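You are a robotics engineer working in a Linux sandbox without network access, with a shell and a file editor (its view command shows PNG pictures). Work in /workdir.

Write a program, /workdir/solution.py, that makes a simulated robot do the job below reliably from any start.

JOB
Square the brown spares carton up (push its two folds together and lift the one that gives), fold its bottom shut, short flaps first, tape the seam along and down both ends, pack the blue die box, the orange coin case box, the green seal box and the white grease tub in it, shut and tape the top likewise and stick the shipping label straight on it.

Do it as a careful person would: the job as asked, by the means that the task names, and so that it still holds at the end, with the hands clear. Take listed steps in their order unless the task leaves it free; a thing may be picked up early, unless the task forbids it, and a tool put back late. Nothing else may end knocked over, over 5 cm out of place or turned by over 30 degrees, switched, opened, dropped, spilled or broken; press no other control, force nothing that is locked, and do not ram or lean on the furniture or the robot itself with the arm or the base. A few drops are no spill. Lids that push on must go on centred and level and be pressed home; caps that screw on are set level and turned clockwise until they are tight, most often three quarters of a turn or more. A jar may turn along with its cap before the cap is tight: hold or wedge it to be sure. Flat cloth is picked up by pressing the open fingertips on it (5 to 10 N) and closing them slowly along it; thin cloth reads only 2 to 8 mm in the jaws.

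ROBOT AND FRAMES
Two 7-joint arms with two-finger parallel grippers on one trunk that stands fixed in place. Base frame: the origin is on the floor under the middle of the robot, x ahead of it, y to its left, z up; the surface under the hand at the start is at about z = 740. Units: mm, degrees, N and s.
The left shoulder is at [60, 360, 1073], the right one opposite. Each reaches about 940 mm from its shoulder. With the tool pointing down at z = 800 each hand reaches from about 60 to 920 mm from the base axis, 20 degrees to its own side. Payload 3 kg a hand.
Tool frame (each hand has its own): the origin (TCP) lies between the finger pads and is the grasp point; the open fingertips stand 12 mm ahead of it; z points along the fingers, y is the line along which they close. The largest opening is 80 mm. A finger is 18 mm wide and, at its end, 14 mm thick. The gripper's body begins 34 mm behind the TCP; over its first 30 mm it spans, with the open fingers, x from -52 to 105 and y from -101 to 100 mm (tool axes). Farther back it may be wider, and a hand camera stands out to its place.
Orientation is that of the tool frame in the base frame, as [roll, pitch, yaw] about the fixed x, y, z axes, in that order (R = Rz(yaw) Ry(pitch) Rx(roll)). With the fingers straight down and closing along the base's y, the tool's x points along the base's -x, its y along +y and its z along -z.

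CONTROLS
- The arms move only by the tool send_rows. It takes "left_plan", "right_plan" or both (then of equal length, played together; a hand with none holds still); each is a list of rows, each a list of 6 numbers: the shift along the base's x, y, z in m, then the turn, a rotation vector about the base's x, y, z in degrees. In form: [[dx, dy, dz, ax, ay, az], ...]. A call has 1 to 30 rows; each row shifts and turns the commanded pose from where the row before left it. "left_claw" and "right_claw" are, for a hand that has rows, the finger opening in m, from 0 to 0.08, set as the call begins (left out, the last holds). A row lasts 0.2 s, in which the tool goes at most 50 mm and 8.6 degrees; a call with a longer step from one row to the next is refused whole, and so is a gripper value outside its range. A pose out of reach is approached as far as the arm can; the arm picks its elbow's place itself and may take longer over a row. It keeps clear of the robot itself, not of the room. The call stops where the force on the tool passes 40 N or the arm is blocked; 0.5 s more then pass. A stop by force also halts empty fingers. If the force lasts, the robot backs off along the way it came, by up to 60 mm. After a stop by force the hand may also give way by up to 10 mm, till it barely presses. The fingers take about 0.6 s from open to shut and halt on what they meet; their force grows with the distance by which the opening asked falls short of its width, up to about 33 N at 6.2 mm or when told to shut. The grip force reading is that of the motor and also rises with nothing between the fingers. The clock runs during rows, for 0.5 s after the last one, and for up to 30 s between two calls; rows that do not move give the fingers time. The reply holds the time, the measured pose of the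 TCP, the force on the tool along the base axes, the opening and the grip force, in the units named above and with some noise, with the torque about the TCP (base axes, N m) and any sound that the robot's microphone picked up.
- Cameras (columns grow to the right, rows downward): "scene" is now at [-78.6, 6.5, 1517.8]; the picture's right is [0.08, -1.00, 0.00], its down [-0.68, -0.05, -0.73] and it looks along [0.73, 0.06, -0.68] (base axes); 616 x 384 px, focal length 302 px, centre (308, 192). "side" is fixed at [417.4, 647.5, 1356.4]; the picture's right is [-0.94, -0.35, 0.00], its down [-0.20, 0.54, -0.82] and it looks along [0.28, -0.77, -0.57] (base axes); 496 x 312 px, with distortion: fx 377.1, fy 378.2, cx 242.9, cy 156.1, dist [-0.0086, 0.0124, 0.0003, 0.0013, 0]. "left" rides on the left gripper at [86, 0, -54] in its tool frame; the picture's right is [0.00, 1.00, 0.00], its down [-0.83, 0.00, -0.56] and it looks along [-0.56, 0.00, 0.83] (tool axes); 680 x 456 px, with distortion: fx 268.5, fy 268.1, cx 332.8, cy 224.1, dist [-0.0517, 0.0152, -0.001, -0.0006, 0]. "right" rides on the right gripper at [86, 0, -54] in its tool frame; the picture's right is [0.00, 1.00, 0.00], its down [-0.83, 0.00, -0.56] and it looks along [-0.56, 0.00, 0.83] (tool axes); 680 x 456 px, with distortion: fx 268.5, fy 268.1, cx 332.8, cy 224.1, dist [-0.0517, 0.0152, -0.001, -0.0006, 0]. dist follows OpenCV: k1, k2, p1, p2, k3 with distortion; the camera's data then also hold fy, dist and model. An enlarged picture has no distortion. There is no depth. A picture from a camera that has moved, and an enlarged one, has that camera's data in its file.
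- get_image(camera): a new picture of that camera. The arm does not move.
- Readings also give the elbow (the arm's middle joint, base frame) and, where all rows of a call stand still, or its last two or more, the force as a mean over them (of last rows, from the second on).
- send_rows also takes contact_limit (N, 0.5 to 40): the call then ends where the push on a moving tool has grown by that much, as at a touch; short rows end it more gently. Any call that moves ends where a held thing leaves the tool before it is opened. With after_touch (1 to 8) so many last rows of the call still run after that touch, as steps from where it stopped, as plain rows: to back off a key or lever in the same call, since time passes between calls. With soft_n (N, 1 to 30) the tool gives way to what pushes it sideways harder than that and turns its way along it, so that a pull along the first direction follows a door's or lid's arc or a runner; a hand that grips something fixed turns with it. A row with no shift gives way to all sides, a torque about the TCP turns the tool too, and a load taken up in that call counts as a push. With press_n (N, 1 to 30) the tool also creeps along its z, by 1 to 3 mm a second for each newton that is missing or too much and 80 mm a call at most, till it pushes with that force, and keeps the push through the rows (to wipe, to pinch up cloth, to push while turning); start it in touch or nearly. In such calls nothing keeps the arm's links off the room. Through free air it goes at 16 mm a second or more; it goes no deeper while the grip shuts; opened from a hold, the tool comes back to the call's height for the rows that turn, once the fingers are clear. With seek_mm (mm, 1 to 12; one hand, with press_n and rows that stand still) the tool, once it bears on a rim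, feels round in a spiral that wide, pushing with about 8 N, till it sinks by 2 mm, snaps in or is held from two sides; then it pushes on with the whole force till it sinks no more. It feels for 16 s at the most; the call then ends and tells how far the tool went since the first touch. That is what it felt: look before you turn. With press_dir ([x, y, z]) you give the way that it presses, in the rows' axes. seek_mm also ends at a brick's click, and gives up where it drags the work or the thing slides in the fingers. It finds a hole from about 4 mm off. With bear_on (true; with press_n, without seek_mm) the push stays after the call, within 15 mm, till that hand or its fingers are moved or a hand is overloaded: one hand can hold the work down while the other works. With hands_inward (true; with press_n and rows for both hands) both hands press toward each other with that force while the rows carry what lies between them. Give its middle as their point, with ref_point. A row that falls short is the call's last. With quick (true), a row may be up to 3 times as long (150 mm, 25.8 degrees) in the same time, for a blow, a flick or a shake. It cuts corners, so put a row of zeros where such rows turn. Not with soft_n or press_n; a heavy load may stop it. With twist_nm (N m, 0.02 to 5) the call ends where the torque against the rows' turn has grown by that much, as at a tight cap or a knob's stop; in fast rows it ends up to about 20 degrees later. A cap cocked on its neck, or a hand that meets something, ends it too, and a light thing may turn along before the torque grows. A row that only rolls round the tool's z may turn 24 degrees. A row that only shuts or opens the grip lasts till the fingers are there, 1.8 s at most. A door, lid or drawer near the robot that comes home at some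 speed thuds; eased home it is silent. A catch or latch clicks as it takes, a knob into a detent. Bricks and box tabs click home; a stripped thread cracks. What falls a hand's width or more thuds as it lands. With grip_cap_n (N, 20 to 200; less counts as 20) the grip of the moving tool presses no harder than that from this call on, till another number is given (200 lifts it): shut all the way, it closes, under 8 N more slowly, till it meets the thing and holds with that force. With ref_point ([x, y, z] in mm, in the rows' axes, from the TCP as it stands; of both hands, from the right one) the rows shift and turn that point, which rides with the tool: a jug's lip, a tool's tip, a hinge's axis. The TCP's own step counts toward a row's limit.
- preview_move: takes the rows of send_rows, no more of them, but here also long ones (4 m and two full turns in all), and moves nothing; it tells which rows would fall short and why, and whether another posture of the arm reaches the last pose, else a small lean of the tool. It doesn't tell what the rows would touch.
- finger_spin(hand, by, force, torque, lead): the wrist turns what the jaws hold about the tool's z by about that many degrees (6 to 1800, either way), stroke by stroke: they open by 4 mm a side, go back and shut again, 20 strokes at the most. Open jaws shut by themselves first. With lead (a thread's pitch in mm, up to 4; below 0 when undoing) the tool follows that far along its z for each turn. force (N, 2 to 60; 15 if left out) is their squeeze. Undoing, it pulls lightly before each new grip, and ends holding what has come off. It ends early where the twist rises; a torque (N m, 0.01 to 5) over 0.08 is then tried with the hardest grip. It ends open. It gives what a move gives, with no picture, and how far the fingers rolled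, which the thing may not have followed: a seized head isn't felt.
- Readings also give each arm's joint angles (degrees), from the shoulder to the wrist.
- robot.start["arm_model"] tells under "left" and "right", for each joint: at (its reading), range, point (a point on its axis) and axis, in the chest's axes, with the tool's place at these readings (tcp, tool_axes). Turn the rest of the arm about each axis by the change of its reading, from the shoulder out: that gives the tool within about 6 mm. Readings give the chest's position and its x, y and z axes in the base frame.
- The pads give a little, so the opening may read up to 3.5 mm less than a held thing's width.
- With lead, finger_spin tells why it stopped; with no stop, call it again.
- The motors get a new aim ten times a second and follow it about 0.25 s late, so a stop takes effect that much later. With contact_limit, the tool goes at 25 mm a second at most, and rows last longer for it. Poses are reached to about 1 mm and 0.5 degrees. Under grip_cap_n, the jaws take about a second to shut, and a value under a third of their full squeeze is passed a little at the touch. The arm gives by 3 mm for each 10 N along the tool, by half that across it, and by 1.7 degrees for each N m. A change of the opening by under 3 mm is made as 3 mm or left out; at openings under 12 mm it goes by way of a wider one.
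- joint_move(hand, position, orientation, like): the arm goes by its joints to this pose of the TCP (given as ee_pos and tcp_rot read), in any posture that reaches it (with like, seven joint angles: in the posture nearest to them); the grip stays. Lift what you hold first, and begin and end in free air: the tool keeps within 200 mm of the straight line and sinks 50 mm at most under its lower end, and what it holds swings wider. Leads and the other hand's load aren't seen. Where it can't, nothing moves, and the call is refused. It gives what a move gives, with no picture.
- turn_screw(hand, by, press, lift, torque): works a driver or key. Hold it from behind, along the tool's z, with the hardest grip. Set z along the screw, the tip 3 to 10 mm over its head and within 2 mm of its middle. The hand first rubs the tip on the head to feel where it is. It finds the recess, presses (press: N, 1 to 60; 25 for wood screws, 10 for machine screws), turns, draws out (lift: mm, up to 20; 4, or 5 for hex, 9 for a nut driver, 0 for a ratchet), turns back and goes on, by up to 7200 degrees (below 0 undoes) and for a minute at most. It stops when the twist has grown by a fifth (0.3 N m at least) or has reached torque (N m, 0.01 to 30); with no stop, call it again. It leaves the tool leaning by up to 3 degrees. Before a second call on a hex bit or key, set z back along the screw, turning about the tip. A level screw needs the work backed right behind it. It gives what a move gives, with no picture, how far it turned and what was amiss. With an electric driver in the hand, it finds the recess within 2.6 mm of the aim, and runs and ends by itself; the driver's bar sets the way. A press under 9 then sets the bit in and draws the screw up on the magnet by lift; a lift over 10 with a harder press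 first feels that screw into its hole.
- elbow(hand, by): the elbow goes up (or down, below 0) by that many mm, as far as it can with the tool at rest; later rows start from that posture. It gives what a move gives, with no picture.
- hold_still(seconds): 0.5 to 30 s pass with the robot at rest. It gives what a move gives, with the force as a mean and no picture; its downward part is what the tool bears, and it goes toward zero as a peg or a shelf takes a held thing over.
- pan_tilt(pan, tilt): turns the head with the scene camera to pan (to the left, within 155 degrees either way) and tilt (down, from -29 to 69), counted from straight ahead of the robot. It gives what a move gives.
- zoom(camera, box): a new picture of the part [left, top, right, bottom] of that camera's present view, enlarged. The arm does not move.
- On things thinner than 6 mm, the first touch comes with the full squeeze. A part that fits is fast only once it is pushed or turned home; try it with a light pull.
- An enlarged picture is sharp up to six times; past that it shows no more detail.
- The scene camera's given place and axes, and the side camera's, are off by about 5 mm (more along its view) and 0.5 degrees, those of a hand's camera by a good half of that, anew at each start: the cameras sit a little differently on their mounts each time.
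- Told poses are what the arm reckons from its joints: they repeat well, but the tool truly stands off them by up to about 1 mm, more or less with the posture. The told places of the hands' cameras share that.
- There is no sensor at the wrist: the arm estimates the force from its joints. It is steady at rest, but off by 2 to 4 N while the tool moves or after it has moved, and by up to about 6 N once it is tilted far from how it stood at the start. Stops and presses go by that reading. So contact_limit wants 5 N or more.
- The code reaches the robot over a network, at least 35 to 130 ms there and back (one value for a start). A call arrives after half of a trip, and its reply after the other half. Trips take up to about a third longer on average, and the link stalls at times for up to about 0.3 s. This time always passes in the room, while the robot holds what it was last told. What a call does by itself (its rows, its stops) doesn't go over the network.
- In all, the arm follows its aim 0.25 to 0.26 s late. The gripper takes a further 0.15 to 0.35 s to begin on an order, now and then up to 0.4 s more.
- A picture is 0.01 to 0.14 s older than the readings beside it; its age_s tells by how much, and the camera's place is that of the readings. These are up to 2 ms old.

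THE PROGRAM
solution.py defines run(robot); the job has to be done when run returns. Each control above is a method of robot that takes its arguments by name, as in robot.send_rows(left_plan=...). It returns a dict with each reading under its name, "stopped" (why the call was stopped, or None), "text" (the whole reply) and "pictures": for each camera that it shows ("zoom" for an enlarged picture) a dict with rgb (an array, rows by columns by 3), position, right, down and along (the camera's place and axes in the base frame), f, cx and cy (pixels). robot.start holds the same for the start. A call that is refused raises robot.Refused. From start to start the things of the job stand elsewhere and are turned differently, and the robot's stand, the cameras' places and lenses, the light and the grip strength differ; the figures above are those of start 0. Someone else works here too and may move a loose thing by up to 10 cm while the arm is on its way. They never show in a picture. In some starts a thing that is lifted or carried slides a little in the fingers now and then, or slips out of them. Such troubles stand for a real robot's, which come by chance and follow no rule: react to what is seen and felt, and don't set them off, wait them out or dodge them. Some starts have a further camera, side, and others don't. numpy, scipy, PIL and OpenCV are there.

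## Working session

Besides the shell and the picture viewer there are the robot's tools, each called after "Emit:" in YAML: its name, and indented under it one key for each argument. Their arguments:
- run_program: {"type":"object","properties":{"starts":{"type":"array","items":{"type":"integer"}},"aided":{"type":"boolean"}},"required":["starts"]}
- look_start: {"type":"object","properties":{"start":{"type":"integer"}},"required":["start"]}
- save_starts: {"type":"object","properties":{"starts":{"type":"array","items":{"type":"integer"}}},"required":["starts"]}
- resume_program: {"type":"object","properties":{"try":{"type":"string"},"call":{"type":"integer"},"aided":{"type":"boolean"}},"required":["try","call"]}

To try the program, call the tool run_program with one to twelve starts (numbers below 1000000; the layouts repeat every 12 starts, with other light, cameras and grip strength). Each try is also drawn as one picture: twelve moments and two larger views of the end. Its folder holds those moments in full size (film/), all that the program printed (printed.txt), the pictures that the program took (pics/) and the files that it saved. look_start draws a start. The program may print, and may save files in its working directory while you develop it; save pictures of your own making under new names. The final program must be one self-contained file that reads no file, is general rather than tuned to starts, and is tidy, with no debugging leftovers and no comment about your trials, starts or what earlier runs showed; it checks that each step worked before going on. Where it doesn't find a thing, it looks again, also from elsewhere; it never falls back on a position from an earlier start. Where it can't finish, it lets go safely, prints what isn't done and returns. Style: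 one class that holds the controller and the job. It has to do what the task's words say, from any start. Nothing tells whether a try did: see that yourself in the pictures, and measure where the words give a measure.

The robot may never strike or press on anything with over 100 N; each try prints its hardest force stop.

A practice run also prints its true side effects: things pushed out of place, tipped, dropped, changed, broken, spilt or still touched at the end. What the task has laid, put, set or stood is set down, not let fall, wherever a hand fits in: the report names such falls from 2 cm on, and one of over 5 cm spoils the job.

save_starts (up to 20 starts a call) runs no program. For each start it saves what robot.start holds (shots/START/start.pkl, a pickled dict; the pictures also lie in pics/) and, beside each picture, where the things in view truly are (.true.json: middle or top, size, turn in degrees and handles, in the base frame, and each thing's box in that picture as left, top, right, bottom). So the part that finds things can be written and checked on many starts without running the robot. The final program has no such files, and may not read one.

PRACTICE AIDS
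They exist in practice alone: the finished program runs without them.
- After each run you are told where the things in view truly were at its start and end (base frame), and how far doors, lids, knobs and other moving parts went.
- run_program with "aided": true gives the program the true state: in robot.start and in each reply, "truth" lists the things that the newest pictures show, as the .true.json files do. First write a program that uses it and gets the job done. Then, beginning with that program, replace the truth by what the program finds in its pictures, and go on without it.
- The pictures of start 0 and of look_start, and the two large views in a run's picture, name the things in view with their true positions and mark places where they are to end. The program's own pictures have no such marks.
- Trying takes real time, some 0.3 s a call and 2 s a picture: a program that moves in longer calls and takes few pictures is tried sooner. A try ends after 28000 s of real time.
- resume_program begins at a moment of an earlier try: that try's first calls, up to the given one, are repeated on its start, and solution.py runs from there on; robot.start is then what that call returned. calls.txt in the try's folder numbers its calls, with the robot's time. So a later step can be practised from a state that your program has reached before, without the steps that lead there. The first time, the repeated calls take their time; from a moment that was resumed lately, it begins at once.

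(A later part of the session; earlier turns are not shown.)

Emit:
run_program:
  starts: [24,25,26,27,28,29,30,31,32,33,34,35]
  aided: true

```text
start 24: the program ran to its end; ended at 944 s after 438 calls; force stops 1, the hardest at 43 N; side effects: none; picture: runs/069_start24/film.png
truly, at the start (base frame, mm): brown spares carton middle [731.0, -161.0, 742.0], turned -105.0 degrees; blue die box middle [618.0, 131.0, 760.0], turned -73.0 degrees; brown spares carton inside top [688.0, -149.0, 818.0], turned -105.0 degrees; orange coin case box middle [624.0, 32.0, 757.0], turned -41.0 degrees; green seal box middle [724.0, 100.0, 752.0], turned -23.0 degrees; white grease tub middle [645.0, 223.0, 759.0], turned 169.0 degrees; shipping label middle [839.0, 260.0, 815.0], turned -95.0 degrees; brown spares carton back bottom flap middle [607.0, -283.0, 751.0], turned to 0.0 degrees (shut 90.0, open 0.0); brown spares carton right bottom flap middle [602.0, -318.0, 744.0], turned to -0.0 degrees (shut 90.0, open 0.0); brown spares carton back wall middle [693.0, -306.0, 751.0], turned to 178.0 degrees (shut 90.0, open 0.0); brown spares carton back top flap middle [779.0, -328.0, 751.0], turned to 0.0 degrees (shut 90.0, open 0.0); brown spares carton front bottom flap middle [645.0, -138.0, 742.0], turned to 0.0 degrees (shut 90.0, open 0.0); brown spares carton left bottom flap middle [658.0, -105.0, 748.0], turned to 0.0 degrees (shut 90.0, open 0.0); brown spares carton left wall middle [740.0, -127.0, 748.0], turned to 2.0 degrees (shut 90.0, open 0.0); brown spares carton front top flap middle [817.0, -183.0, 742.0], turned to 0.0 degrees (shut 90.0, open 0.0); brown spares carton left top flap middle [822.0, -148.0, 748.0], turned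 to 0.0 degrees (shut 90.0, open 0.0)
truly, at the end (base frame, mm): brown spares carton middle [626.0, -184.0, 792.0], turned 168.0 degrees; blue die box middle [632.0, -153.0, 765.0], turned -13.0 degrees; brown spares carton inside top [642.0, -109.0, 748.0], turned 168.0 degrees; orange coin case box middle [642.0, -88.0, 761.0], turned -102.0 degrees; green seal box middle [644.0, -84.0, 791.0], turned -102.0 degrees; white grease tub middle [633.0, -154.0, 804.0], turned 164.0 degrees; shipping label middle [647.0, -72.0, 847.0], turned -101.0 degrees; brown spares carton front top flap middle [634.0, -146.0, 845.0], turned to 87.5 degrees (shut 90.0, open 0.0); brown spares carton back top flap middle [645.0, -70.0, 845.0], turned to 87.8 degrees (shut 90.0, open 0.0); brown spares carton right top flap middle [568.0, -91.0, 839.0], turned to 89.6 degrees (shut 90.0, open 0.0); brown spares carton back wall middle [653.0, -32.0, 792.0], turned to 92.5 degrees (shut 90.0, open 0.0)
truly, parts that move: brown spares carton back bottom flap turns from 90 (shut) to 0 (open) degrees: 0 at the start, 0 to 90.3 on the way, 90 at the end; brown spares carton right bottom flap turns from 90 (shut) to 0 (open) degrees: -0 at the start, -0 to 157.7 on the way, 89.7 at the end; brown spares carton back wall turns from 90 (shut) to 0 (open) degrees: 178 at the start, 46.1 to 178 on the way, 92.5 at the end; brown spares carton back top flap turns from 90 (shut) to 0 (open) degrees: 0 at the start, -128.4 to 90.3 on the way, 87.8 at the end; brown spares carton front bottom flap turns from 90 (shut) to 0 (open) degrees: 0 at the start, -0.1 to 90.3 on the way, 90 at the end; brown spares carton left bottom flap turns from 90 (shut) to 0 (open) degrees: 0 at the start, 0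 to 148 on the way, 89.7 at the end; brown spares carton left wall turns from 90 (shut) to 0 (open) degrees: 2 at the start, 2 to 133.9 on the way, 87.5 at the end; brown spares carton front top flap turns from 90 (shut) to 0 (open) degrees: 0 at the start, -131.6 to 90.3 on the way, 87.5 at the end

start 25: the program ran to its end; ended at 930 s after 410 calls; force stops 0; side effects: orange coin case box was let fall 4 cm into its place; picture: runs/069_start25/film.png
truly, at the start (base frame, mm): brown spares carton middle [779.0, -288.0, 742.0], turned -108.0 degrees; blue die box middle [766.0, -56.0, 760.0], turned -111.0 degrees; brown spares carton inside top [737.0, -274.0, 818.0], turned -108.0 degrees; orange coin case box middle [800.0, 133.0, 757.0], turned 7.0 degrees; green seal box middle [689.0, 45.0, 752.0], turned 58.0 degrees; white grease tub middle [849.0, -109.0, 759.0], turned 0.0 degrees; shipping label middle [891.0, 54.0, 815.0], turned -94.0 degrees; brown spares carton back bottom flap middle [648.0, -402.0, 751.0], turned to 0.0 degrees (shut 90.0, open 0.0); brown spares carton right bottom flap middle [641.0, -437.0, 744.0], turned to -0.0 degrees (shut 90.0, open 0.0); brown spares carton front bottom flap middle [695.0, -260.0, 742.0], turned to 0.0 degrees (shut 90.0, open 0.0); brown spares carton left bottom flap middle [710.0, -228.0, 748.0], turned to 0.0 degrees (shut 90.0, open 0.0); brown spares carton back wall middle [732.0, -430.0, 751.0], turned to 178.0 degrees (shut 90.0, open 0.0); brown spares carton right wall middle [721.0, -464.0, 744.0], turned to 2.0 degrees (shut 90.0, open 0.0)
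truly, at the end (base frame, mm): brown spares carton middle [659.0, -289.0, 792.0], turned 168.0 degrees; blue die box middle [665.0, -257.0, 765.0], turned -12.0 degrees; brown spares carton inside top [674.0, -214.0, 748.0], turned 168.0 degrees; orange coin case box middle [679.0, -177.0, 761.0], turned -101.0 degrees; green seal box middle [678.0, -178.0, 791.0], turned 78.0 degrees; white grease tub middle [667.0, -240.0, 804.0], turned -103.0 degrees; shipping label middle [680.0, -179.0, 845.0], turned -101.0 degrees; brown spares carton front top flap middle [666.0, -252.0, 843.0], turned to 90.2 degrees (shut 90.0, open 0.0); brown spares carton right top flap middle [600.0, -197.0, 839.0], turned to 89.9 degrees (shut 90.0, open 0.0); brown spares carton right wall middle [562.0, -191.0, 792.0], turned to 87.5 degrees (shut 90.0, open 0.0); brown spares carton left top flap middle [743.0, -230.0, 839.0], turned to 89.9 degrees (shut 90.0, open 0.0); brown spares carton back top flap middle [676.0, -175.0, 843.0], turned to 90.1 degrees (shut 90.0, open 0.0); brown spares carton front bottom flap middle [666.0, -252.0, 742.0], turned to 90.0 degrees (shut 90.0, open 0.0)
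truly, parts that move: brown spares carton back bottom flap turns from 90 (shut) to 0 (open) degrees: 0 at the start, -0.1 to 90.3 on the way, 90 at the end; brown spares carton right bottom flap turns from 90 (shut) to 0 (open) degrees: -0 at the start, -0 to 158 on the way, 89.7 at the end; brown spares carton front bottom flap turns from 90 (shut) to 0 (open) degrees: 0 at the start, -0.3 to 90.3 on the way, 90 at the end; brown spares carton left bottom flap turns from 90 (shut) to 0 (open) degrees: 0 at the start, 0 to 148.9 on the way, 89.7 at the end; brown spares carton back wall turns from 90 (shut) to 0 (open) degrees: 178 at the start, 46.1 to 178 on the way, 92.5 at the end; brown spares carton right wall turns from 90 (shut) to 0 (open) degrees: 2 at the start, 2 to 133.9 on the way, 87.5 at the end; brown spares carton back top flap turns from 90 (shut) to 0 (open) degrees: 0 at the start, -135.7 to 90.3 on the way, 90.1 at the end; brown spares carton left wall turns from 90 (shut) to 0 (open) degrees: 2 at the start, 2 to 133.9 on the way, 87.5 at the end

start 26: the program ran to its end; ended at 927 s after 464 calls; force stops 0; side effects: sp carton back top is still touched; sp carton front top is still touched; picture: runs/069_start26/film.png
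truly, at the start (base frame, mm): brown spares carton middle [744.0, -262.0, 742.0], turned -77.0 degrees; blue die box middle [649.0, 120.0, 760.0], turned 111.0 degrees; brown spares carton inside top [701.0, -272.0, 818.0], turned -77.0 degrees; orange coin case box middle [741.0, 237.0, 757.0], turned 103.0 degrees; green seal box middle [744.0, -63.0, 752.0], turned -52.0 degrees; white grease tub middle [729.0, 45.0, 759.0], turned -98.0 degrees; shipping label middle [870.0, 94.0, 815.0], turned -67.0 degrees; brown spares carton left bottom flap middle [654.0, -247.0, 748.0], turned to 0.0 degrees (shut 90.0, open 0.0); brown spares carton front bottom flap middle [658.0, -282.0, 742.0], turned to 0.0 degrees (shut 90.0, open 0.0); brown spares carton back bottom flap middle [691.0, -428.0, 751.0], turned to 0.0 degrees (shut 90.0, open 0.0); brown spares carton left wall middle [737.0, -228.0, 748.0], turned to 2.0 degrees (shut 90.0, open 0.0); brown spares carton right bottom flap middle [702.0, -461.0, 744.0], turned to -0.0 degrees (shut 90.0, open 0.0); brown spares carton back wall middle [778.0, -408.0, 751.0], turned to 178.0 degrees (shut 90.0, open 0.0); label feeder middle [894.0, 105.0, 777.0], turned -67.0 degrees; brown spares carton left top flap middle [820.0, -209.0, 748.0], turned to 0.0 degrees (shut 90.0, open 0.0); brown spares carton front top flap middle [831.0, -243.0, 742.0], turned to 0.0 degrees (shut 90.0, open 0.0)
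truly, at the end (base frame, mm): brown spares carton middle [613.0, -210.0, 792.0], turned 163.0 degrees; blue die box middle [622.0, -176.0, 765.0], turned 163.0 degrees; brown spares carton inside top [635.0, -136.0, 748.0], turned 163.0 degrees; orange coin case box middle [638.0, -113.0, 761.0], turned 74.0 degrees; green seal box middle [638.0, -110.0, 791.0], turned 73.0 degrees; white grease tub middle [630.0, -188.0, 808.0], turned 102.0 degrees; shipping label middle [870.0, 94.0, 815.0], turned -67.0 degrees; brown spares carton right top flap middle [562.0, -112.0, 839.0], turned to 89.7 degrees (shut 90.0, open 0.0); brown spares carton right wall middle [525.0, -103.0, 792.0], turned to 87.5 degrees (shut 90.0, open 0.0); brown spares carton back top flap middle [641.0, -97.0, 851.0], turned to 77.5 degrees (shut 90.0, open 0.0); brown spares carton front top flap middle [624.0, -174.0, 851.0], turned to 77.4 degrees (shut 90.0, open 0.0); brown spares carton right bottom flap middle [562.0, -112.0, 745.0], turned to 89.7 degrees (shut 90.0, open 0.0); brown spares carton back wall middle [652.0, -61.0, 792.0], turned to 92.5 degrees (shut 90.0, open 0.0); brown spares carton back bottom flap middle [640.0, -98.0, 742.0], turned to 90.0 degrees (shut 90.0, open 0.0); brown spares carton front bottom flap middle [624.0, -173.0, 742.0], turned to 90.0 degrees (shut 90.0, open 0.0); brown spares carton left top flap middle [702.0, -158.0, 839.0], turned to 90.3 degrees (shut 90.0, open 0.0)
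truly, parts that move: brown spares carton left bottom flap turns from 90 (shut) to 0 (open) degrees: 0 at the start, 0 to 151.4 on the way, 89.7 at the end; brown spares carton front bottom flap turns from 90 (shut) to 0 (open) degrees: 0 at the start, -0.1 to 90.3 on the way, 90 at the end; brown spares carton back bottom flap turns from 90 (shut) to 0 (open) degrees: 0 at the start, -0.1 to 90.3 on the way, 90 at the end; brown spares carton left wall turns from 90 (shut) to 0 (open) degrees: 2 at the start, 2 to 133.8 on the way, 87.4 at the end; brown spares carton right bottom flap turns from 90 (shut) to 0 (open) degrees: -0 at the start, -0 to 156.7 on the way, 89.7 at the end; brown spares carton back wall turns from 90 (shut) to 0 (open) degrees: 178 at the start, 46.2 to 178 on the way, 92.5 at the end; brown spares carton left top flap turns from 90 (shut) to 0 (open) degrees: 0 at the start, 0 to 154.3 on the way, 90.3 at the end; brown spares carton front top flap turns from 90 (shut) to 0 (open) degrees: 0 at the start, -130.2 to 90.3 on the way, 77.4 at the end

start 27: the program ran to its end; ended at 865 s after 372 calls; force stops 0; side effects: none; picture: runs/069_start27/film.png
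truly, at the start (base frame, mm): brown spares carton middle [774.0, -256.0, 742.0], turned -112.0 degrees; blue die box middle [672.0, 71.0, 760.0], turned 82.0 degrees; brown spares carton inside top [732.0, -240.0, 818.0], turned -112.0 degrees; orange coin case box middle [763.0, 204.0, 757.0], turned -12.0 degrees; green seal box middle [591.0, 237.0, 752.0], turned 98.0 degrees; white grease tub middle [649.0, -78.0, 759.0], turned 80.0 degrees; shipping label middle [856.0, -19.0, 815.0], turned -70.0 degrees; brown spares carton back bottom flap middle [636.0, -363.0, 751.0], turned to 0.0 degrees (shut 90.0, open 0.0); label feeder middle [880.0, -10.0, 777.0], turned -70.0 degrees; brown spares carton front bottom flap middle [691.0, -223.0, 742.0], turned to 0.0 degrees (shut 90.0, open 0.0); brown spares carton left bottom flap middle [708.0, -192.0, 748.0], turned to 0.0 degrees (shut 90.0, open 0.0); brown spares carton back wall middle [719.0, -395.0, 751.0], turned to 178.0 degrees (shut 90.0, open 0.0); brown spares carton right wall middle [706.0, -428.0, 744.0], turned to 2.0 degrees (shut 90.0, open 0.0)
truly, at the end (base frame, mm): brown spares carton middle [615.0, -290.0, 792.0], turned 169.0 degrees; blue die box middle [620.0, -261.0, 765.0], turned -11.0 degrees; brown spares carton inside top [629.0, -215.0, 748.0], turned 169.0 degrees; orange coin case box middle [629.0, -195.0, 761.0], turned 80.0 degrees; green seal box middle [630.0, -192.0, 791.0], turned 79.0 degrees; white grease tub middle [619.0, -261.0, 804.0], turned 12.0 degrees; shipping label middle [632.0, -179.0, 845.0], turned -100.0 degrees; brown spares carton front top flap middle [622.0, -253.0, 843.0], turned to 89.6 degrees (shut 90.0, open 0.0); brown spares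 carton right top flap middle [554.0, -199.0, 839.0], turned to 89.7 degrees (shut 90.0, open 0.0); brown spares carton left top flap middle [698.0, -230.0, 838.0], turned to 91.2 degrees (shut 90.0, open 0.0); brown spares carton back top flap middle [630.0, -176.0, 843.0], turned to 89.6 degrees (shut 90.0, open 0.0); brown spares carton right wall middle [516.0, -193.0, 792.0], turned to 87.5 degrees (shut 90.0, open 0.0); brown spares carton front bottom flap middle [622.0, -253.0, 742.0], turned to 90.0 degrees (shut 90.0, open 0.0); brown spares carton left wall middle [736.0, -235.0, 792.0], turned to 87.5 degrees (shut 90.0, open 0.0)
truly, parts that move: brown spares carton back bottom flap turns from 90 (shut) to 0 (open) degrees: 0 at the start, 0 to 90.3 on the way, 90 at the end; brown spares carton front bottom flap turns from 90 (shut) to 0 (open) degrees: 0 at the start, 0 to 90.3 on the way, 90 at the end; brown spares carton left bottom flap turns from 90 (shut) to 0 (open) degrees: 0 at the start, 0 to 150.7 on the way, 89.7 at the end; brown spares carton back wall turns from 90 (shut) to 0 (open) degrees: 178 at the start, 46.7 to 178 on the way, 92.5 at the end; brown spares carton right wall turns from 90 (shut) to 0 (open) degrees: 2 at the start, 2 to 133.3 on the way, 87.5 at the end; brown spares carton back top flap turns from 90 (shut) to 0 (open) degrees: 0 at the start, -130.3 to 90.1 on the way, 89.6 at the end; brown spares carton right top flap turns from 90 (shut) to 0 (open) degrees: -0 at the start, -0 to 150.7 on the way, 89.7 at the end; brown spares carton left wall turns from 90 (shut) to 0 (open) degrees: 2 at the start, 2 to 133.3 on the way, 87.5 at the end

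start 28: the program ran to its end; ended at 873 s after 378 calls; force stops 0; side effects: none; picture: runs/069_start28/film.png
truly, at the start (base frame, mm): brown spares carton middle [740.0, -195.0, 742.0], turned -90.0 degrees; blue die box middle [602.0, -34.0, 760.0], turned -86.0 degrees; brown spares carton inside top [695.0, -195.0, 818.0], turned -90.0 degrees; orange coin case box middle [739.0, 206.0, 757.0], turned -27.0 degrees; green seal box middle [602.0, 131.0, 752.0], turned 76.0 degrees; white grease tub middle [848.0, -49.0, 759.0], turned -10.0 degrees; shipping label middle [845.0, 90.0, 815.0], turned -90.0 degrees; brown spares carton back bottom flap middle [651.0, -345.0, 751.0], turned to 0.0 degrees (shut 90.0, open 0.0); brown spares carton back wall middle [740.0, -345.0, 751.0], turned to 178.0 degrees (shut 90.0, open 0.0); brown spares carton front bottom flap middle [651.0, -195.0, 742.0], turned to 0.0 degrees (shut 90.0, open 0.0); brown spares carton left bottom flap middle [655.0, -160.0, 748.0], turned to 0.0 degrees (shut 90.0, open 0.0); brown spares carton left wall middle [740.0, -160.0, 748.0], turned to 2.0 degrees (shut 90.0, open 0.0); brown spares carton back top flap middle [829.0, -345.0, 751.0], turned to 0.0 degrees (shut 90.0, open 0.0); brown spares carton front top flap middle [829.0, -195.0, 742.0], turned to 0.0 degrees (shut 90.0, open 0.0); brown spares carton left top flap middle [825.0, -160.0, 748.0], turned to 0.0 degrees (shut 90.0, open 0.0); red tape gun middle [754.0, -606.0, 769.0], turned 10.0 degrees
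truly, at the end (base frame, mm): brown spares carton middle [616.0, -289.0, 792.0], turned 169.0 degrees; blue die box middle [622.0, -258.0, 765.0], turned -11.0 degrees; brown spares carton inside top [631.0, -213.0, 748.0], turned 169.0 degrees; orange coin case box middle [632.0, -193.0, 761.0], turned -101.0 degrees; green seal box middle [634.0, -190.0, 791.0], turned 79.0 degrees; white grease tub middle [622.0, -260.0, 804.0], turned -112.0 degrees; shipping label middle [636.0, -178.0, 845.0], turned -99.0 degrees; brown spares carton front top flap middle [623.0, -251.0, 843.0], turned to 90.2 degrees (shut 90.0, open 0.0); brown spares carton right top flap middle [556.0, -197.0, 839.0], turned to 89.9 degrees (shut 90.0, open 0.0); brown spares carton left top flap middle [700.0, -228.0, 837.0], turned to 92.7 degrees (shut 90.0, open 0.0); brown spares carton back top flap middle [632.0, -174.0, 843.0], turned to 90.2 degrees (shut 90.0, open 0.0); brown spares carton right wall middle [518.0, -191.0, 792.0], turned to 87.5 degrees (shut 90.0, open 0.0); red tape gun middle [757.0, -606.0, 769.0], turned 10.0 degrees; brown spares carton front bottom flap middle [623.0, -251.0, 742.0], turned to 90.0 degrees (shut 90.0, open 0.0); brown spares carton left wall middle [737.0, -234.0, 792.0], turned to 87.5 degrees (shut 90.0, open 0.0)
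truly, parts that move: brown spares carton back bottom flap turns from 90 (shut) to 0 (open) degrees: 0 at the start, -0.2 to 90.3 on the way, 90 at the end; brown spares carton back wall turns from 90 (shut) to 0 (open) degrees: 178 at the start, 47.5 to 178 on the way, 92.5 at the end; brown spares carton front bottom flap turns from 90 (shut) to 0 (open) degrees: 0 at the start, -0.1 to 90.3 on the way, 90 at the end; brown spares carton left bottom flap turns from 90 (shut) to 0 (open) degrees: 0 at the start, 0 to 148.7 on the way, 89.7 at the end; brown spares carton left wall turns from 90 (shut) to 0 (open) degrees: 2 at the start, 2 to 132.5 on the way, 87.5 at the end; brown spares carton back top flap turns from 90 (shut) to 0 (open) degrees: 0 at the start, -128.6 to 90.3 on the way, 90.2 at the end; brown spares carton front top flap turns from 90 (shut) to 0 (open) degrees: 0 at the start, -131.9 to 90.4 on the way, 90.2 at the end; brown spares carton left top flap turns from 90 (shut) to 0 (open) degrees: 0 at the start, 0 to 158.1 on the way, 92.7 at the end

start 29: the program ran to its end; ended at 456 s after 231 calls; force stops 0; side effects: sp carton back bottom is still touched; sp carton front bottom is still touched; picture: runs/069_start29/film.png
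truly, at the start (base frame, mm): blue die box middle [637.0, -22.0, 760.0], turned 30.0 degrees; brown spares carton inside top [643.0, -273.0, 818.0], turned -91.0 degrees; orange coin case box middle [785.0, 179.0, 757.0], turned -135.0 degrees; green seal box middle [742.0, 63.0, 752.0], turned 88.0 degrees; white grease tub middle [761.0, -82.0, 759.0], turned -122.0 degrees; shipping label middle [873.0, -28.0, 815.0], turned -108.0 degrees; brown spares carton back bottom flap middle [597.0, -422.0, 751.0], turned to 0.0 degrees (shut 90.0, open 0.0); brown spares carton front bottom flap middle [599.0, -272.0, 742.0], turned to 0.0 degrees (shut 90.0, open 0.0); brown spares carton left bottom flap middle [603.0, -237.0, 748.0], turned to 0.0 degrees (shut 90.0, open 0.0); brown spares carton right bottom flap middle [601.0, -457.0, 744.0], turned to -0.0 degrees (shut 90.0, open 0.0); brown spares carton back wall middle [686.0, -423.0, 751.0], turned to 178.0 degrees (shut 90.0, open 0.0); brown spares carton left wall middle [688.0, -238.0, 748.0], turned to 2.0 degrees (shut 90.0, open 0.0); brown spares carton back top flap middle [775.0, -424.0, 751.0], turned to 0.0 degrees (shut 90.0, open 0.0); brown spares carton front top flap middle [776.0, -274.0, 742.0], turned to 0.0 degrees (shut 90.0, open 0.0); brown spares carton left top flap middle [773.0, -239.0, 748.0], turned to 0.0 degrees (shut 90.0, open 0.0)
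truly, at the end (base frame, mm): brown spares carton middle [628.0, -189.0, 867.0], turned -13.0 degrees; blue die box middle [602.0, 400.0, 760.0], turned -14.0 degrees; brown spares carton inside top [646.0, -114.0, 911.0], turned -13.0 degrees; orange coin case box middle [627.0, 320.0, 757.0], turned -104.0 degrees; green seal box middle [628.0, 560.0, 752.0], turned 69.0 degrees; white grease tub middle [660.0, 468.0, 759.0], turned 43.0 degrees; shipping label middle [873.0, -28.0, 815.0], turned -108.0 degrees; brown spares carton left bottom flap middle [577.0, -99.0, 914.0], turned to 89.1 degrees (shut 90.0, open 0.0); brown spares carton left wall middle [540.0, -89.0, 866.0], turned to 87.4 degrees (shut 90.0, open 0.0); brown spares carton front bottom flap middle [636.0, -154.0, 931.0], turned to 69.3 degrees (shut 90.0, open 0.0); brown spares carton back bottom flap middle [661.0, -76.0, 929.0], turned to 72.9 degrees (shut 90.0, open 0.0); brown spares carton back wall middle [670.0, -41.0, 867.0], turned to 92.6 degrees (shut 90.0, open 0.0); brown spares carton left top flap middle [541.0, -89.0, 781.0], turned to 0.0 degrees (shut 90.0, open 0.0); brown spares carton right bottom flap middle [721.0, -130.0, 912.0], turned to 92.7 degrees (shut 90.0, open 0.0); red tape gun middle [736.0, -604.0, 769.0], turned 11.0 degrees; brown spares carton front top flap middle [629.0, -188.0, 778.0], turned to 1.7 degrees (shut 90.0, open 0.0)
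truly, parts that move: brown spares carton back bottom flap turns from 90 (shut) to 0 (open) degrees: 0 at the start, 0 to 90.3 on the way, 72.9 at the end; brown spares carton front bottom flap turns from 90 (shut) to 0 (open) degrees: 0 at the start, 0 to 90.3 on the way, 69.3 at the end; brown spares carton left bottom flap turns from 90 (shut) to 0 (open) degrees: 0 at the start, 0 to 151.6 on the way, 89.1 at the end; brown spares carton right bottom flap turns from 90 (shut) to 0 (open) degrees: -0 at the start, -0 to 158.2 on the way, 92.7 at the end; brown spares carton back wall turns from 90 (shut) to 0 (open) degrees: 178 at the start, 45.9 to 178 on the way, 92.6 at the end; brown spares carton left wall turns from 90 (shut) to 0 (open) degrees: 2 at the start, 2 to 134.1 on the way, 87.4 at the end; brown spares carton back top flap turns from 90 (shut) to 0 (open) degrees: 0 at the start, -0.7 to 1.3 on the way, -0.7 at the end; brown spares carton front top flap turns from 90 (shut) to 0 (open) degrees: 0 at the start, -1.1 to 2.5 on the way, 1.7 at the end

start 30: the program ran to its end; ended at 742 s after 340 calls; force stops 0; side effects: sp carton back top is still touched; sp carton front top is still touched; picture: runs/069_start30/film.png
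truly, at the start (base frame, mm): brown spares carton middle [740.0, -195.0, 742.0], turned -90.0 degrees; blue die box middle [631.0, 43.0, 760.0], turned 98.0 degrees; brown spares carton inside top [695.0, -195.0, 818.0], turned -90.0 degrees; orange coin case box middle [756.0, 55.0, 757.0], turned -59.0 degrees; green seal box middle [618.0, 190.0, 752.0], turned 16.0 degrees; white grease tub middle [783.0, -30.0, 759.0], turned 105.0 degrees; shipping label middle [845.0, 90.0, 815.0], turned -90.0 degrees; brown spares carton back bottom flap middle [651.0, -345.0, 751.0], turned to 0.0 degrees (shut 90.0, open 0.0); brown spares carton right bottom flap middle [655.0, -380.0, 744.0], turned to -0.0 degrees (shut 90.0, open 0.0); brown spares carton front bottom flap middle [651.0, -195.0, 742.0], turned to 0.0 degrees (shut 90.0, open 0.0); brown spares carton left bottom flap middle [655.0, -160.0, 748.0], turned to 0.0 degrees (shut 90.0, open 0.0); brown spares carton back wall middle [740.0, -345.0, 751.0], turned to 178.0 degrees (shut 90.0, open 0.0); brown spares carton right wall middle [740.0, -380.0, 744.0], turned to 2.0 degrees (shut 90.0, open 0.0); brown spares carton left wall middle [740.0, -160.0, 748.0], turned to 2.0 degrees (shut 90.0, open 0.0); brown spares carton back top flap middle [829.0, -345.0, 751.0], turned to 0.0 degrees (shut 90.0, open 0.0); brown spares carton front top flap middle [829.0, -195.0, 742.0], turned to 0.0 degrees (shut 90.0, open 0.0)
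truly, at the end (base frame, mm): brown spares carton middle [631.0, -183.0, 792.0], turned 166.0 degrees; blue die box middle [637.0, -152.0, 765.0], turned 166.0 degrees; brown spares carton inside top [649.0, -108.0, 748.0], turned 166.0 degrees; green seal box middle [652.0, -84.0, 791.0], turned 76.0 degrees; white grease tub middle [637.0, -153.0, 804.0], turned -90.0 degrees; shipping label middle [845.0, 90.0, 815.0], turned -90.0 degrees; brown spares carton right top flap middle [574.0, -89.0, 839.0], turned to 89.6 degrees (shut 90.0, open 0.0); brown spares carton right wall middle [537.0, -81.0, 792.0], turned to 87.5 degrees (shut 90.0, open 0.0); brown spares carton back top flap middle [651.0, -69.0, 846.0], turned to 86.1 degrees (shut 90.0, open 0.0); brown spares carton front top flap middle [640.0, -146.0, 845.0], turned to 86.9 degrees (shut 90.0, open 0.0); brown spares carton right bottom flap middle [574.0, -89.0, 745.0], turned to 89.7 degrees (shut 90.0, open 0.0); brown spares carton back wall middle [660.0, -32.0, 792.0], turned to 92.5 degrees (shut 90.0, open 0.0); brown spares carton back bottom flap middle [651.0, -69.0, 742.0], turned to 90.0 degrees (shut 90.0, open 0.0); brown spares carton front bottom flap middle [640.0, -146.0, 742.0], turned to 90.0 degrees (shut 90.0, open 0.0); brown spares carton left top flap middle [717.0, -126.0, 838.0], turned to 91.8 degrees (shut 90.0, open 0.0); brown spares carton left bottom flap middle [717.0, -126.0, 745.0], turned to 89.7 degrees (shut 90.0, open 0.0)
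truly, parts that move: brown spares carton back bottom flap turns from 90 (shut) to 0 (open) degrees: 0 at the start, 0 to 90.3 on the way, 90 at the end; brown spares carton right bottom flap turns from 90 (shut) to 0 (open) degrees: -0 at the start, -0 to 156.3 on the way, 89.7 at the end; brown spares carton front bottom flap turns from 90 (shut) to 0 (open) degrees: 0 at the start, 0 to 90.3 on the way, 90 at the end; brown spares carton left bottom flap turns from 90 (shut) to 0 (open) degrees: 0 at the start, 0 to 150.3 on the way, 89.7 at the end; brown spares carton back wall turns from 90 (shut) to 0 (open) degrees: 178 at the start, 46.5 to 178 on the way, 92.5 at the end; brown spares carton right wall turns from 90 (shut) to 0 (open) degrees: 2 at the start, 2 to 133.5 on the way, 87.5 at the end; brown spares carton left wall turns from 90 (shut) to 0 (open) degrees: 2 at the start, 2 to 133.5 on the way, 87.5 at the end; brown spares carton back top flap turns from 90 (shut) to 0 (open) degrees: 0 at the start, -129.4 to 90.2 on the way, 86.1 at the end

start 31: the program ran to its end; ended at 506 s after 267 calls; force stops 0; side effects: sp carton back bottom is still touched; sp carton front bottom is still touched; picture: runs/069_start31/film.png
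truly, at the start (base frame, mm): brown spares carton middle [697.0, -229.0, 742.0], turned -100.0 degrees; blue die box middle [628.0, -48.0, 760.0], turned -16.0 degrees; brown spares carton inside top [654.0, -221.0, 818.0], turned -100.0 degrees; orange coin case box middle [638.0, 75.0, 757.0], turned -170.0 degrees; green seal box middle [721.0, 201.0, 752.0], turned 88.0 degrees; white grease tub middle [757.0, 55.0, 759.0], turned 48.0 degrees; shipping label middle [855.0, 32.0, 815.0], turned -87.0 degrees; brown spares carton back bottom flap middle [583.0, -361.0, 751.0], turned to 0.0 degrees (shut 90.0, open 0.0); brown spares carton front bottom flap middle [610.0, -214.0, 742.0], turned to 0.0 degrees (shut 90.0, open 0.0); brown spares carton left bottom flap middle [620.0, -180.0, 748.0], turned to 0.0 degrees (shut 90.0, open 0.0); brown spares carton back wall middle [671.0, -377.0, 751.0], turned to 178.0 degrees (shut 90.0, open 0.0); brown spares carton left wall middle [704.0, -195.0, 748.0], turned to 2.0 degrees (shut 90.0, open 0.0); label feeder middle [881.0, 34.0, 777.0], turned -87.0 degrees; brown spares carton back top flap middle [758.0, -393.0, 751.0], turned to 0.0 degrees (shut 90.0, open 0.0)
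truly, at the end (base frame, mm): brown spares carton middle [633.0, -192.0, 867.0], turned -16.0 degrees; blue die box middle [724.0, 501.0, 760.0], turned -14.0 degrees; brown spares carton inside top [654.0, -118.0, 911.0], turned -16.0 degrees; orange coin case box middle [608.0, 320.0, 757.0], turned -103.0 degrees; green seal box middle [680.0, 368.0, 752.0], turned 83.0 degrees; white grease tub middle [634.0, 481.0, 759.0], turned 39.0 degrees; shipping label middle [855.0, 32.0, 815.0], turned -87.0 degrees; brown spares carton left bottom flap middle [585.0, -101.0, 914.0], turned to 89.4 degrees (shut 90.0, open 0.0); brown spares carton left wall middle [549.0, -88.0, 866.0], turned to 87.4 degrees (shut 90.0, open 0.0); brown spares carton front bottom flap middle [643.0, -157.0, 928.0], turned to 74.4 degrees (shut 90.0, open 0.0); brown spares carton back bottom flap middle [671.0, -82.0, 926.0], turned to 76.4 degrees (shut 90.0, open 0.0); brown spares carton back wall middle [681.0, -46.0, 867.0], turned to 92.6 degrees (shut 90.0, open 0.0); brown spares carton left top flap middle [550.0, -89.0, 781.0], turned to 0.0 degrees (shut 90.0, open 0.0); brown spares carton right bottom flap middle [728.0, -138.0, 913.0], turned to 91.3 degrees (shut 90.0, open 0.0); red tape gun middle [777.0, -594.0, 769.0], turned 15.0 degrees; brown spares carton front top flap middle [633.0, -191.0, 778.0], turned to 2.2 degrees (shut 90.0, open 0.0)
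truly, parts that move: brown spares carton back bottom flap turns from 90 (shut) to 0 (open) degrees: 0 at the start, 0 to 90.1 on the way, 76.4 at the end; brown spares carton front bottom flap turns from 90 (shut) to 0 (open) degrees: 0 at the start, 0 to 90 on the way, 74.4 at the end; brown spares carton left bottom flap turns from 90 (shut) to 0 (open) degrees: 0 at the start, 0 to 150.7 on the way, 89.4 at the end; brown spares carton back wall turns from 90 (shut) to 0 (open) degrees: 178 at the start, 46.8 to 178 on the way, 92.6 at the end; brown spares carton left wall turns from 90 (shut) to 0 (open) degrees: 2 at the start, 2 to 133.2 on the way, 87.4 at the end; brown spares carton back top flap turns from 90 (shut) to 0 (open) degrees: 0 at the start, -0.8 to 1.2 on the way, -0.7 at the end; brown spares carton front top flap turns from 90 (shut) to 0 (open) degrees: 0 at the start, -1.3 to 2.6 on the way, 2.2 at the end; brown spares carton left top flap turns from 90 (shut) to 0 (open) degrees: 0 at the start, 0 to 0 on the way, 0 at the end

start 32: the program ran to its end; ended at 847 s after 374 calls; force stops 0; side effects: none; picture: runs/069_start32/film.png
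truly, at the start (base frame, mm): brown spares carton middle [696.0, -210.0, 742.0], turned -94.0 degrees; blue die box middle [684.0, -40.0, 760.0], turned -161.0 degrees; brown spares carton inside top [651.0, -207.0, 818.0], turned -94.0 degrees; orange coin case box middle [696.0, 220.0, 757.0], turned 128.0 degrees; green seal box middle [714.0, 88.0, 752.0], turned 151.0 degrees; white grease tub middle [877.0, -55.0, 759.0], turned -67.0 degrees; shipping label middle [838.0, 151.0, 815.0], turned -87.0 degrees; brown spares carton back bottom flap middle [597.0, -354.0, 751.0], turned to 0.0 degrees (shut 90.0, open 0.0); brown spares carton front bottom flap middle [607.0, -204.0, 742.0], turned to 0.0 degrees (shut 90.0, open 0.0); brown spares carton left bottom flap middle [614.0, -169.0, 748.0], turned to 0.0 degrees (shut 90.0, open 0.0); brown spares carton back wall middle [685.0, -360.0, 751.0], turned to 178.0 degrees (shut 90.0, open 0.0); brown spares carton left wall middle [698.0, -175.0, 748.0], turned to 2.0 degrees (shut 90.0, open 0.0); label feeder middle [864.0, 152.0, 777.0], turned -87.0 degrees; brown spares carton back top flap middle [774.0, -366.0, 751.0], turned to 0.0 degrees (shut 90.0, open 0.0); brown spares carton left top flap middle [783.0, -181.0, 748.0], turned to 0.0 degrees (shut 90.0, open 0.0); brown spares carton front top flap middle [784.0, -217.0, 742.0], turned to 0.0 degrees (shut 90.0, open 0.0)
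truly, at the end (base frame, mm): brown spares carton middle [630.0, -181.0, 792.0], turned 167.0 degrees; blue die box middle [637.0, -148.0, 765.0], turned 167.0 degrees; brown spares carton inside top [648.0, -107.0, 748.0], turned 167.0 degrees; orange coin case box middle [650.0, -83.0, 761.0], turned 77.0 degrees; green seal box middle [652.0, -79.0, 791.0], turned -103.0 degrees; white grease tub middle [637.0, -148.0, 804.0], turned -161.0 degrees; shipping label middle [652.0, -70.0, 846.0], turned -102.0 degrees; red tape gun middle [759.0, -566.0, 769.0], turned -3.0 degrees; brown spares carton back top flap middle [650.0, -68.0, 844.0], turned to 89.1 degrees (shut 90.0, open 0.0); brown spares carton right top flap middle [573.0, -87.0, 839.0], turned to 89.7 degrees (shut 90.0, open 0.0); brown spares carton front top flap middle [639.0, -144.0, 844.0], turned to 88.9 degrees (shut 90.0, open 0.0); brown spares carton back wall middle [659.0, -30.0, 792.0], turned to 92.5 degrees (shut 90.0, open 0.0)
truly, parts that move: brown spares carton back bottom flap turns from 90 (shut) to 0 (open) degrees: 0 at the start, 0 to 90.3 on the way, 90 at the end; brown spares carton front bottom flap turns from 90 (shut) to 0 (open) degrees: 0 at the start, 0 to 90.3 on the way, 90 at the end; brown spares carton left bottom flap turns from 90 (shut) to 0 (open) degrees: 0 at the start, 0 to 149.4 on the way, 89.7 at the end; brown spares carton back wall turns from 90 (shut) to 0 (open) degrees: 178 at the start, 47.5 to 178 on the way, 92.5 at the end; brown spares carton left wall turns from 90 (shut) to 0 (open) degrees: 2 at the start, 2 to 132.5 on the way, 87.5 at the end; brown spares carton back top flap turns from 90 (shut) to 0 (open) degrees: 0 at the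 start, -128.8 to 89.9 on the way, 89.1 at the end; brown spares carton left top flap turns from 90 (shut) to 0 (open) degrees: 0 at the start, 0 to 152.6 on the way, 89.7 at the end; brown spares carton front top flap turns from 90 (shut) to 0 (open) degrees: 0 at the start, -128.3 to 90 on the way, 88.9 at the end

start 33: the program ran to its end; ended at 848 s after 367 calls; force stops 0; side effects: none; picture: runs/069_start33/film.png
truly, at the start (base frame, mm): brown spares carton middle [759.0, -205.0, 742.0], turned -120.0 degrees; blue die box middle [634.0, 34.0, 760.0], turned -90.0 degrees; brown spares carton inside top [720.0, -182.0, 818.0], turned -120.0 degrees; orange coin case box middle [723.0, 166.0, 757.0], turned 104.0 degrees; green seal box middle [621.0, 201.0, 752.0], turned 89.0 degrees; white grease tub middle [714.0, 0.0, 759.0], turned -78.0 degrees; shipping label middle [844.0, 47.0, 815.0], turned -56.0 degrees; brown spares carton back bottom flap middle [606.0, -289.0, 751.0], turned to 0.0 degrees (shut 90.0, open 0.0); brown spares carton right bottom flap middle [592.0, -322.0, 744.0], turned to -0.0 degrees (shut 90.0, open 0.0); label feeder middle [865.0, 61.0, 777.0], turned -56.0 degrees; brown spares carton back wall middle [683.0, -334.0, 751.0], turned to 178.0 degrees (shut 90.0, open 0.0); brown spares carton right wall middle [665.0, -365.0, 744.0], turned to 2.0 degrees (shut 90.0, open 0.0); brown spares carton front bottom flap middle [682.0, -160.0, 742.0], turned to 0.0 degrees (shut 90.0, open 0.0); brown spares carton back top flap middle [760.0, -379.0, 751.0], turned to 0.0 degrees (shut 90.0, open 0.0); brown spares carton right top flap middle [739.0, -407.0, 744.0], turned to -0.0 degrees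 (shut 90.0, open 0.0); brown spares carton left bottom flap middle [703.0, -132.0, 748.0], turned to 0.0 degrees (shut 90.0, open 0.0)
truly, at the end (base frame, mm): brown spares carton middle [616.0, -290.0, 792.0], turned 169.0 degrees; blue die box middle [621.0, -258.0, 765.0], turned -11.0 degrees; brown spares carton inside top [631.0, -214.0, 748.0], turned 169.0 degrees; orange coin case box middle [631.0, -192.0, 761.0], turned 79.0 degrees; white grease tub middle [621.0, -260.0, 804.0], turned 164.0 degrees; shipping label middle [633.0, -180.0, 845.0], turned -100.0 degrees; brown spares carton front top flap middle [623.0, -253.0, 843.0], turned to 90.2 degrees (shut 90.0, open 0.0); brown spares carton right top flap middle [556.0, -198.0, 839.0], turned to 90.5 degrees (shut 90.0, open 0.0); brown spares carton left top flap middle [700.0, -230.0, 839.0], turned to 90.3 degrees (shut 90.0, open 0.0); brown spares carton back top flap middle [632.0, -176.0, 843.0], turned to 90.2 degrees (shut 90.0, open 0.0); brown spares carton right wall middle [518.0, -192.0, 793.0], turned to 87.5 degrees (shut 90.0, open 0.0); brown spares carton front bottom flap middle [623.0, -252.0, 742.0], turned to 89.8 degrees (shut 90.0, open 0.0); red tape gun middle [798.0, -520.0, 769.0], turned 23.0 degrees; brown spares carton left wall middle [737.0, -236.0, 793.0], turned to 87.5 degrees (shut 90.0, open 0.0); brown spares carton right bottom flap middle [556.0, -198.0, 746.0], turned to 89.7 degrees (shut 90.0, open 0.0)
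truly, parts that move: brown spares carton back bottom flap turns from 90 (shut) to 0 (open) degrees: 0 at the start, 0 to 90.2 on the way, 89.8 at the end; brown spares carton right bottom flap turns from 90 (shut) to 0 (open) degrees: -0 at the start, -0 to 157.3 on the way, 89.7 at the end; brown spares carton back wall turns from 90 (shut) to 0 (open) degrees: 178 at the start, 46.2 to 178 on the way, 92.5 at the end; brown spares carton right wall turns from 90 (shut) to 0 (open) degrees: 2 at the start, 2 to 133.8 on the way, 87.5 at the end; brown spares carton front bottom flap turns from 90 (shut) to 0 (open) degrees: 0 at the start, -0.1 to 90.2 on the way, 89.8 at the end; brown spares carton back top flap turns from 90 (shut) to 0 (open) degrees: 0 at the start, -128.3 to 90.3 on the way, 90.2 at the end; brown spares carton right top flap turns from 90 (shut) to 0 (open) degrees: -0 at the start, -0 to 154.9 on the way, 90.5 at the end; brown spares carton left bottom flap turns from 90 (shut) to 0 (open) degrees: 0 at the start, 0 to 152.6 on the way, 89.7 at the end

start 34: the program ran to its end; ended at 169 s after 88 calls; force stops 0; side effects: none; picture: runs/069_start34/film.png
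truly, at the start (base frame, mm): brown spares carton middle [695.0, -227.0, 742.0], turned -97.0 degrees; blue die box middle [727.0, 30.0, 760.0], turned -90.0 degrees; brown spares carton inside top [650.0, -221.0, 818.0], turned -97.0 degrees; orange coin case box middle [689.0, 180.0, 757.0], turned -11.0 degrees; green seal box middle [884.0, 160.0, 752.0], turned -2.0 degrees; white grease tub middle [891.0, -87.0, 759.0], turned 101.0 degrees; shipping label middle [855.0, 35.0, 815.0], turned -98.0 degrees; brown spares carton front bottom flap middle [606.0, -216.0, 742.0], turned to 0.0 degrees (shut 90.0, open 0.0); brown spares carton left bottom flap middle [615.0, -181.0, 748.0], turned to 0.0 degrees (shut 90.0, open 0.0); brown spares carton back bottom flap middle [588.0, -365.0, 751.0], turned to 0.0 degrees (shut 90.0, open 0.0); brown spares carton left wall middle [699.0, -192.0, 748.0], turned to 2.0 degrees (shut 90.0, open 0.0); brown spares carton back wall middle [676.0, -376.0, 751.0], turned to 178.0 degrees (shut 90.0, open 0.0); label feeder middle [880.0, 31.0, 777.0], turned -98.0 degrees; brown spares carton left top flap middle [783.0, -202.0, 748.0], turned to 0.0 degrees (shut 90.0, open 0.0); brown spares carton front top flap middle [783.0, -238.0, 742.0], turned to 0.0 degrees (shut 90.0, open 0.0); brown spares carton back top flap middle [764.0, -386.0, 751.0], turned to 0.0 degrees (shut 90.0, open 0.0)
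truly, at the end (base frame, mm): blue die box middle [635.0, 400.0, 760.0], turned -14.0 degrees; brown spares carton inside top [650.0, -221.0, 818.0], turned -97.0 degrees; orange coin case box middle [635.0, 319.0, 757.0], turned 76.0 degrees; green seal box middle [943.0, 121.0, 752.0], turned -9.0 degrees; white grease tub middle [636.0, 482.0, 759.0], turned 10.0 degrees; shipping label middle [855.0, 35.0, 815.0], turned -98.0 degrees; brown spares carton back bottom flap middle [588.0, -365.0, 751.0], turned to 0.0 degrees (shut 90.0, open 0.0); brown spares carton back wall middle [676.0, -376.0, 751.0], turned to 178.0 degrees (shut 90.0, open 0.0); brown spares carton back top flap middle [764.0, -386.0, 751.0], turned to 0.0 degrees (shut 90.0, open 0.0); red tape gun middle [756.0, -594.0, 769.0], turned 17.0 degrees; brown spares carton front bottom flap middle [606.0, -216.0, 742.0], turned to 0.0 degrees (shut 90.0, open 0.0); brown spares carton left bottom flap middle [615.0, -181.0, 748.0], turned to 0.0 degrees (shut 90.0, open 0.0); brown spares carton left wall middle [699.0, -192.0, 748.0], turned to 2.0 degrees (shut 90.0, open 0.0); brown spares carton front top flap middle [783.0, -238.0, 742.0], turned to 0.0 degrees (shut 90.0, open 0.0); brown spares carton left top flap middle [783.0, -202.0, 748.0], turned to 0.0 degrees (shut 90.0, open 0.0)
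truly, parts that move: brown spares carton front bottom flap turns from 90 (shut) to 0 (open) degrees: 0 at the start, 0 to 0 on the way, 0 at the end; brown spares carton left bottom flap turns from 90 (shut) to 0 (open) degrees: 0 at the start, 0 to 0 on the way, 0 at the end; brown spares carton back bottom flap turns from 90 (shut) to 0 (open) degrees: 0 at the start, 0 to 0 on the way, 0 at the end; brown spares carton left wall turns from 90 (shut) to 0 (open) degrees: 2 at the start, 2 to 2 on the way, 2 at the end; brown spares carton back wall turns from 90 (shut) to 0 (open) degrees: 178 at the start, 178 to 178 on the way, 178 at the end; brown spares carton left top flap turns from 90 (shut) to 0 (open) degrees: 0 at the start, 0 to 0 on the way, 0 at the end; brown spares carton front top flap turns from 90 (shut) to 0 (open) degrees: 0 at the start, 0 to 0 on the way, 0 at the end; brown spares carton back top flap turns from 90 (shut) to 0 (open) degrees: 0 at the start, 0 to 0 on the way, 0 at the end

start 35: the program ran to its end; ended at 804 s after 344 calls; force stops 0; side effects: none; picture: runs/069_start35/film.png
truly, at the start (base frame, mm): brown spares carton middle [719.0, -156.0, 742.0], turned -82.0 degrees; blue die box middle [618.0, 262.0, 760.0], turned -143.0 degrees; brown spares carton inside top [674.0, -162.0, 818.0], turned -82.0 degrees; orange coin case box middle [718.0, 218.0, 757.0], turned -74.0 degrees; green seal box middle [616.0, 46.0, 752.0], turned -59.0 degrees; white grease tub middle [720.0, 54.0, 759.0], turned 172.0 degrees; shipping label middle [867.0, 69.0, 815.0], turned -63.0 degrees; brown spares carton back bottom flap middle [651.0, -317.0, 751.0], turned to 0.0 degrees (shut 90.0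, open 0.0); brown spares carton front bottom flap middle [631.0, -168.0, 742.0], turned to 0.0 degrees (shut 90.0, open 0.0); brown spares carton left bottom flap middle [630.0, -133.0, 748.0], turned to 0.0 degrees (shut 90.0, open 0.0); brown spares carton back wall middle [739.0, -305.0, 751.0], turned to 178.0 degrees (shut 90.0, open 0.0); brown spares carton left wall middle [714.0, -121.0, 748.0], turned to 2.0 degrees (shut 90.0, open 0.0); brown spares carton back top flap middle [827.0, -293.0, 751.0], turned to 0.0 degrees (shut 90.0, open 0.0); brown spares carton front top flap middle [807.0, -144.0, 742.0], turned to 0.0 degrees (shut 90.0, open 0.0); brown spares carton left top flap middle [798.0, -110.0, 748.0], turned to 0.0 degrees (shut 90.0, open 0.0); red tape gun middle [800.0, -504.0, 769.0], turned 34.0 degrees
truly, at the end (base frame, mm): brown spares carton middle [610.0, -288.0, 792.0], turned 167.0 degrees; blue die box middle [617.0, -258.0, 765.0], turned 166.0 degrees; brown spares carton inside top [628.0, -213.0, 748.0], turned 167.0 degrees; orange coin case box middle [630.0, -193.0, 761.0], turned -103.0 degrees; green seal box middle [630.0, -189.0, 791.0], turned -103.0 degrees; white grease tub middle [616.0, -257.0, 804.0], turned 173.0 degrees; shipping label middle [630.0, -178.0, 845.0], turned -103.0 degrees; brown spares carton front top flap middle [619.0, -251.0, 843.0], turned to 90.2 degrees (shut 90.0, open 0.0); brown spares carton right top flap middle [554.0, -194.0, 839.0], turned to 89.9 degrees (shut 90.0, open 0.0); brown spares carton left top flap middle [696.0, -231.0, 838.0], turned to 91.1 degrees (shut 90.0, open 0.0); brown spares carton back top flap middle [631.0, -174.0, 843.0], turned to 90.2 degrees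 (shut 90.0, open 0.0); brown spares carton right wall middle [516.0, -187.0, 792.0], turned to 87.5 degrees (shut 90.0, open 0.0); brown spares carton front bottom flap middle [619.0, -251.0, 742.0], turned to 90.0 degrees (shut 90.0, open 0.0); red tape gun middle [802.0, -504.0, 769.0], turned 34.0 degrees; brown spares carton left wall middle [734.0, -238.0, 792.0], turned to 87.5 degrees (shut 90.0, open 0.0)
truly, parts that move: brown spares carton back bottom flap turns from 90 (shut) to 0 (open) degrees: 0 at the start, 0 to 90.3 on the way, 90 at the end; brown spares carton front bottom flap turns from 90 (shut) to 0 (open) degrees: 0 at the start, -0.1 to 90.3 on the way, 90 at the end; brown spares carton left bottom flap turns from 90 (shut) to 0 (open) degrees: 0 at the start, 0 to 150.7 on the way, 89.7 at the end; brown spares carton back wall turns from 90 (shut) to 0 (open) degrees: 178 at the start, 46.1 to 178 on the way, 92.5 at the end; brown spares carton left wall turns from 90 (shut) to 0 (open) degrees: 2 at the start, 2 to 133.9 on the way, 87.5 at the end; brown spares carton back top flap turns from 90 (shut) to 0 (open) degrees: 0 at the start, -131.1 to 90.3 on the way, 90.2 at the end; brown spares carton front top flap turns from 90 (shut) to 0 (open) degrees: 0 at the start, -130.8 to 90.3 on the way, 90.2 at the end; brown spares carton left top flap turns from 90 (shut) to 0 (open) degrees: 0 at the start, 0 to 155.6 on the way, 91.1 at the end
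```

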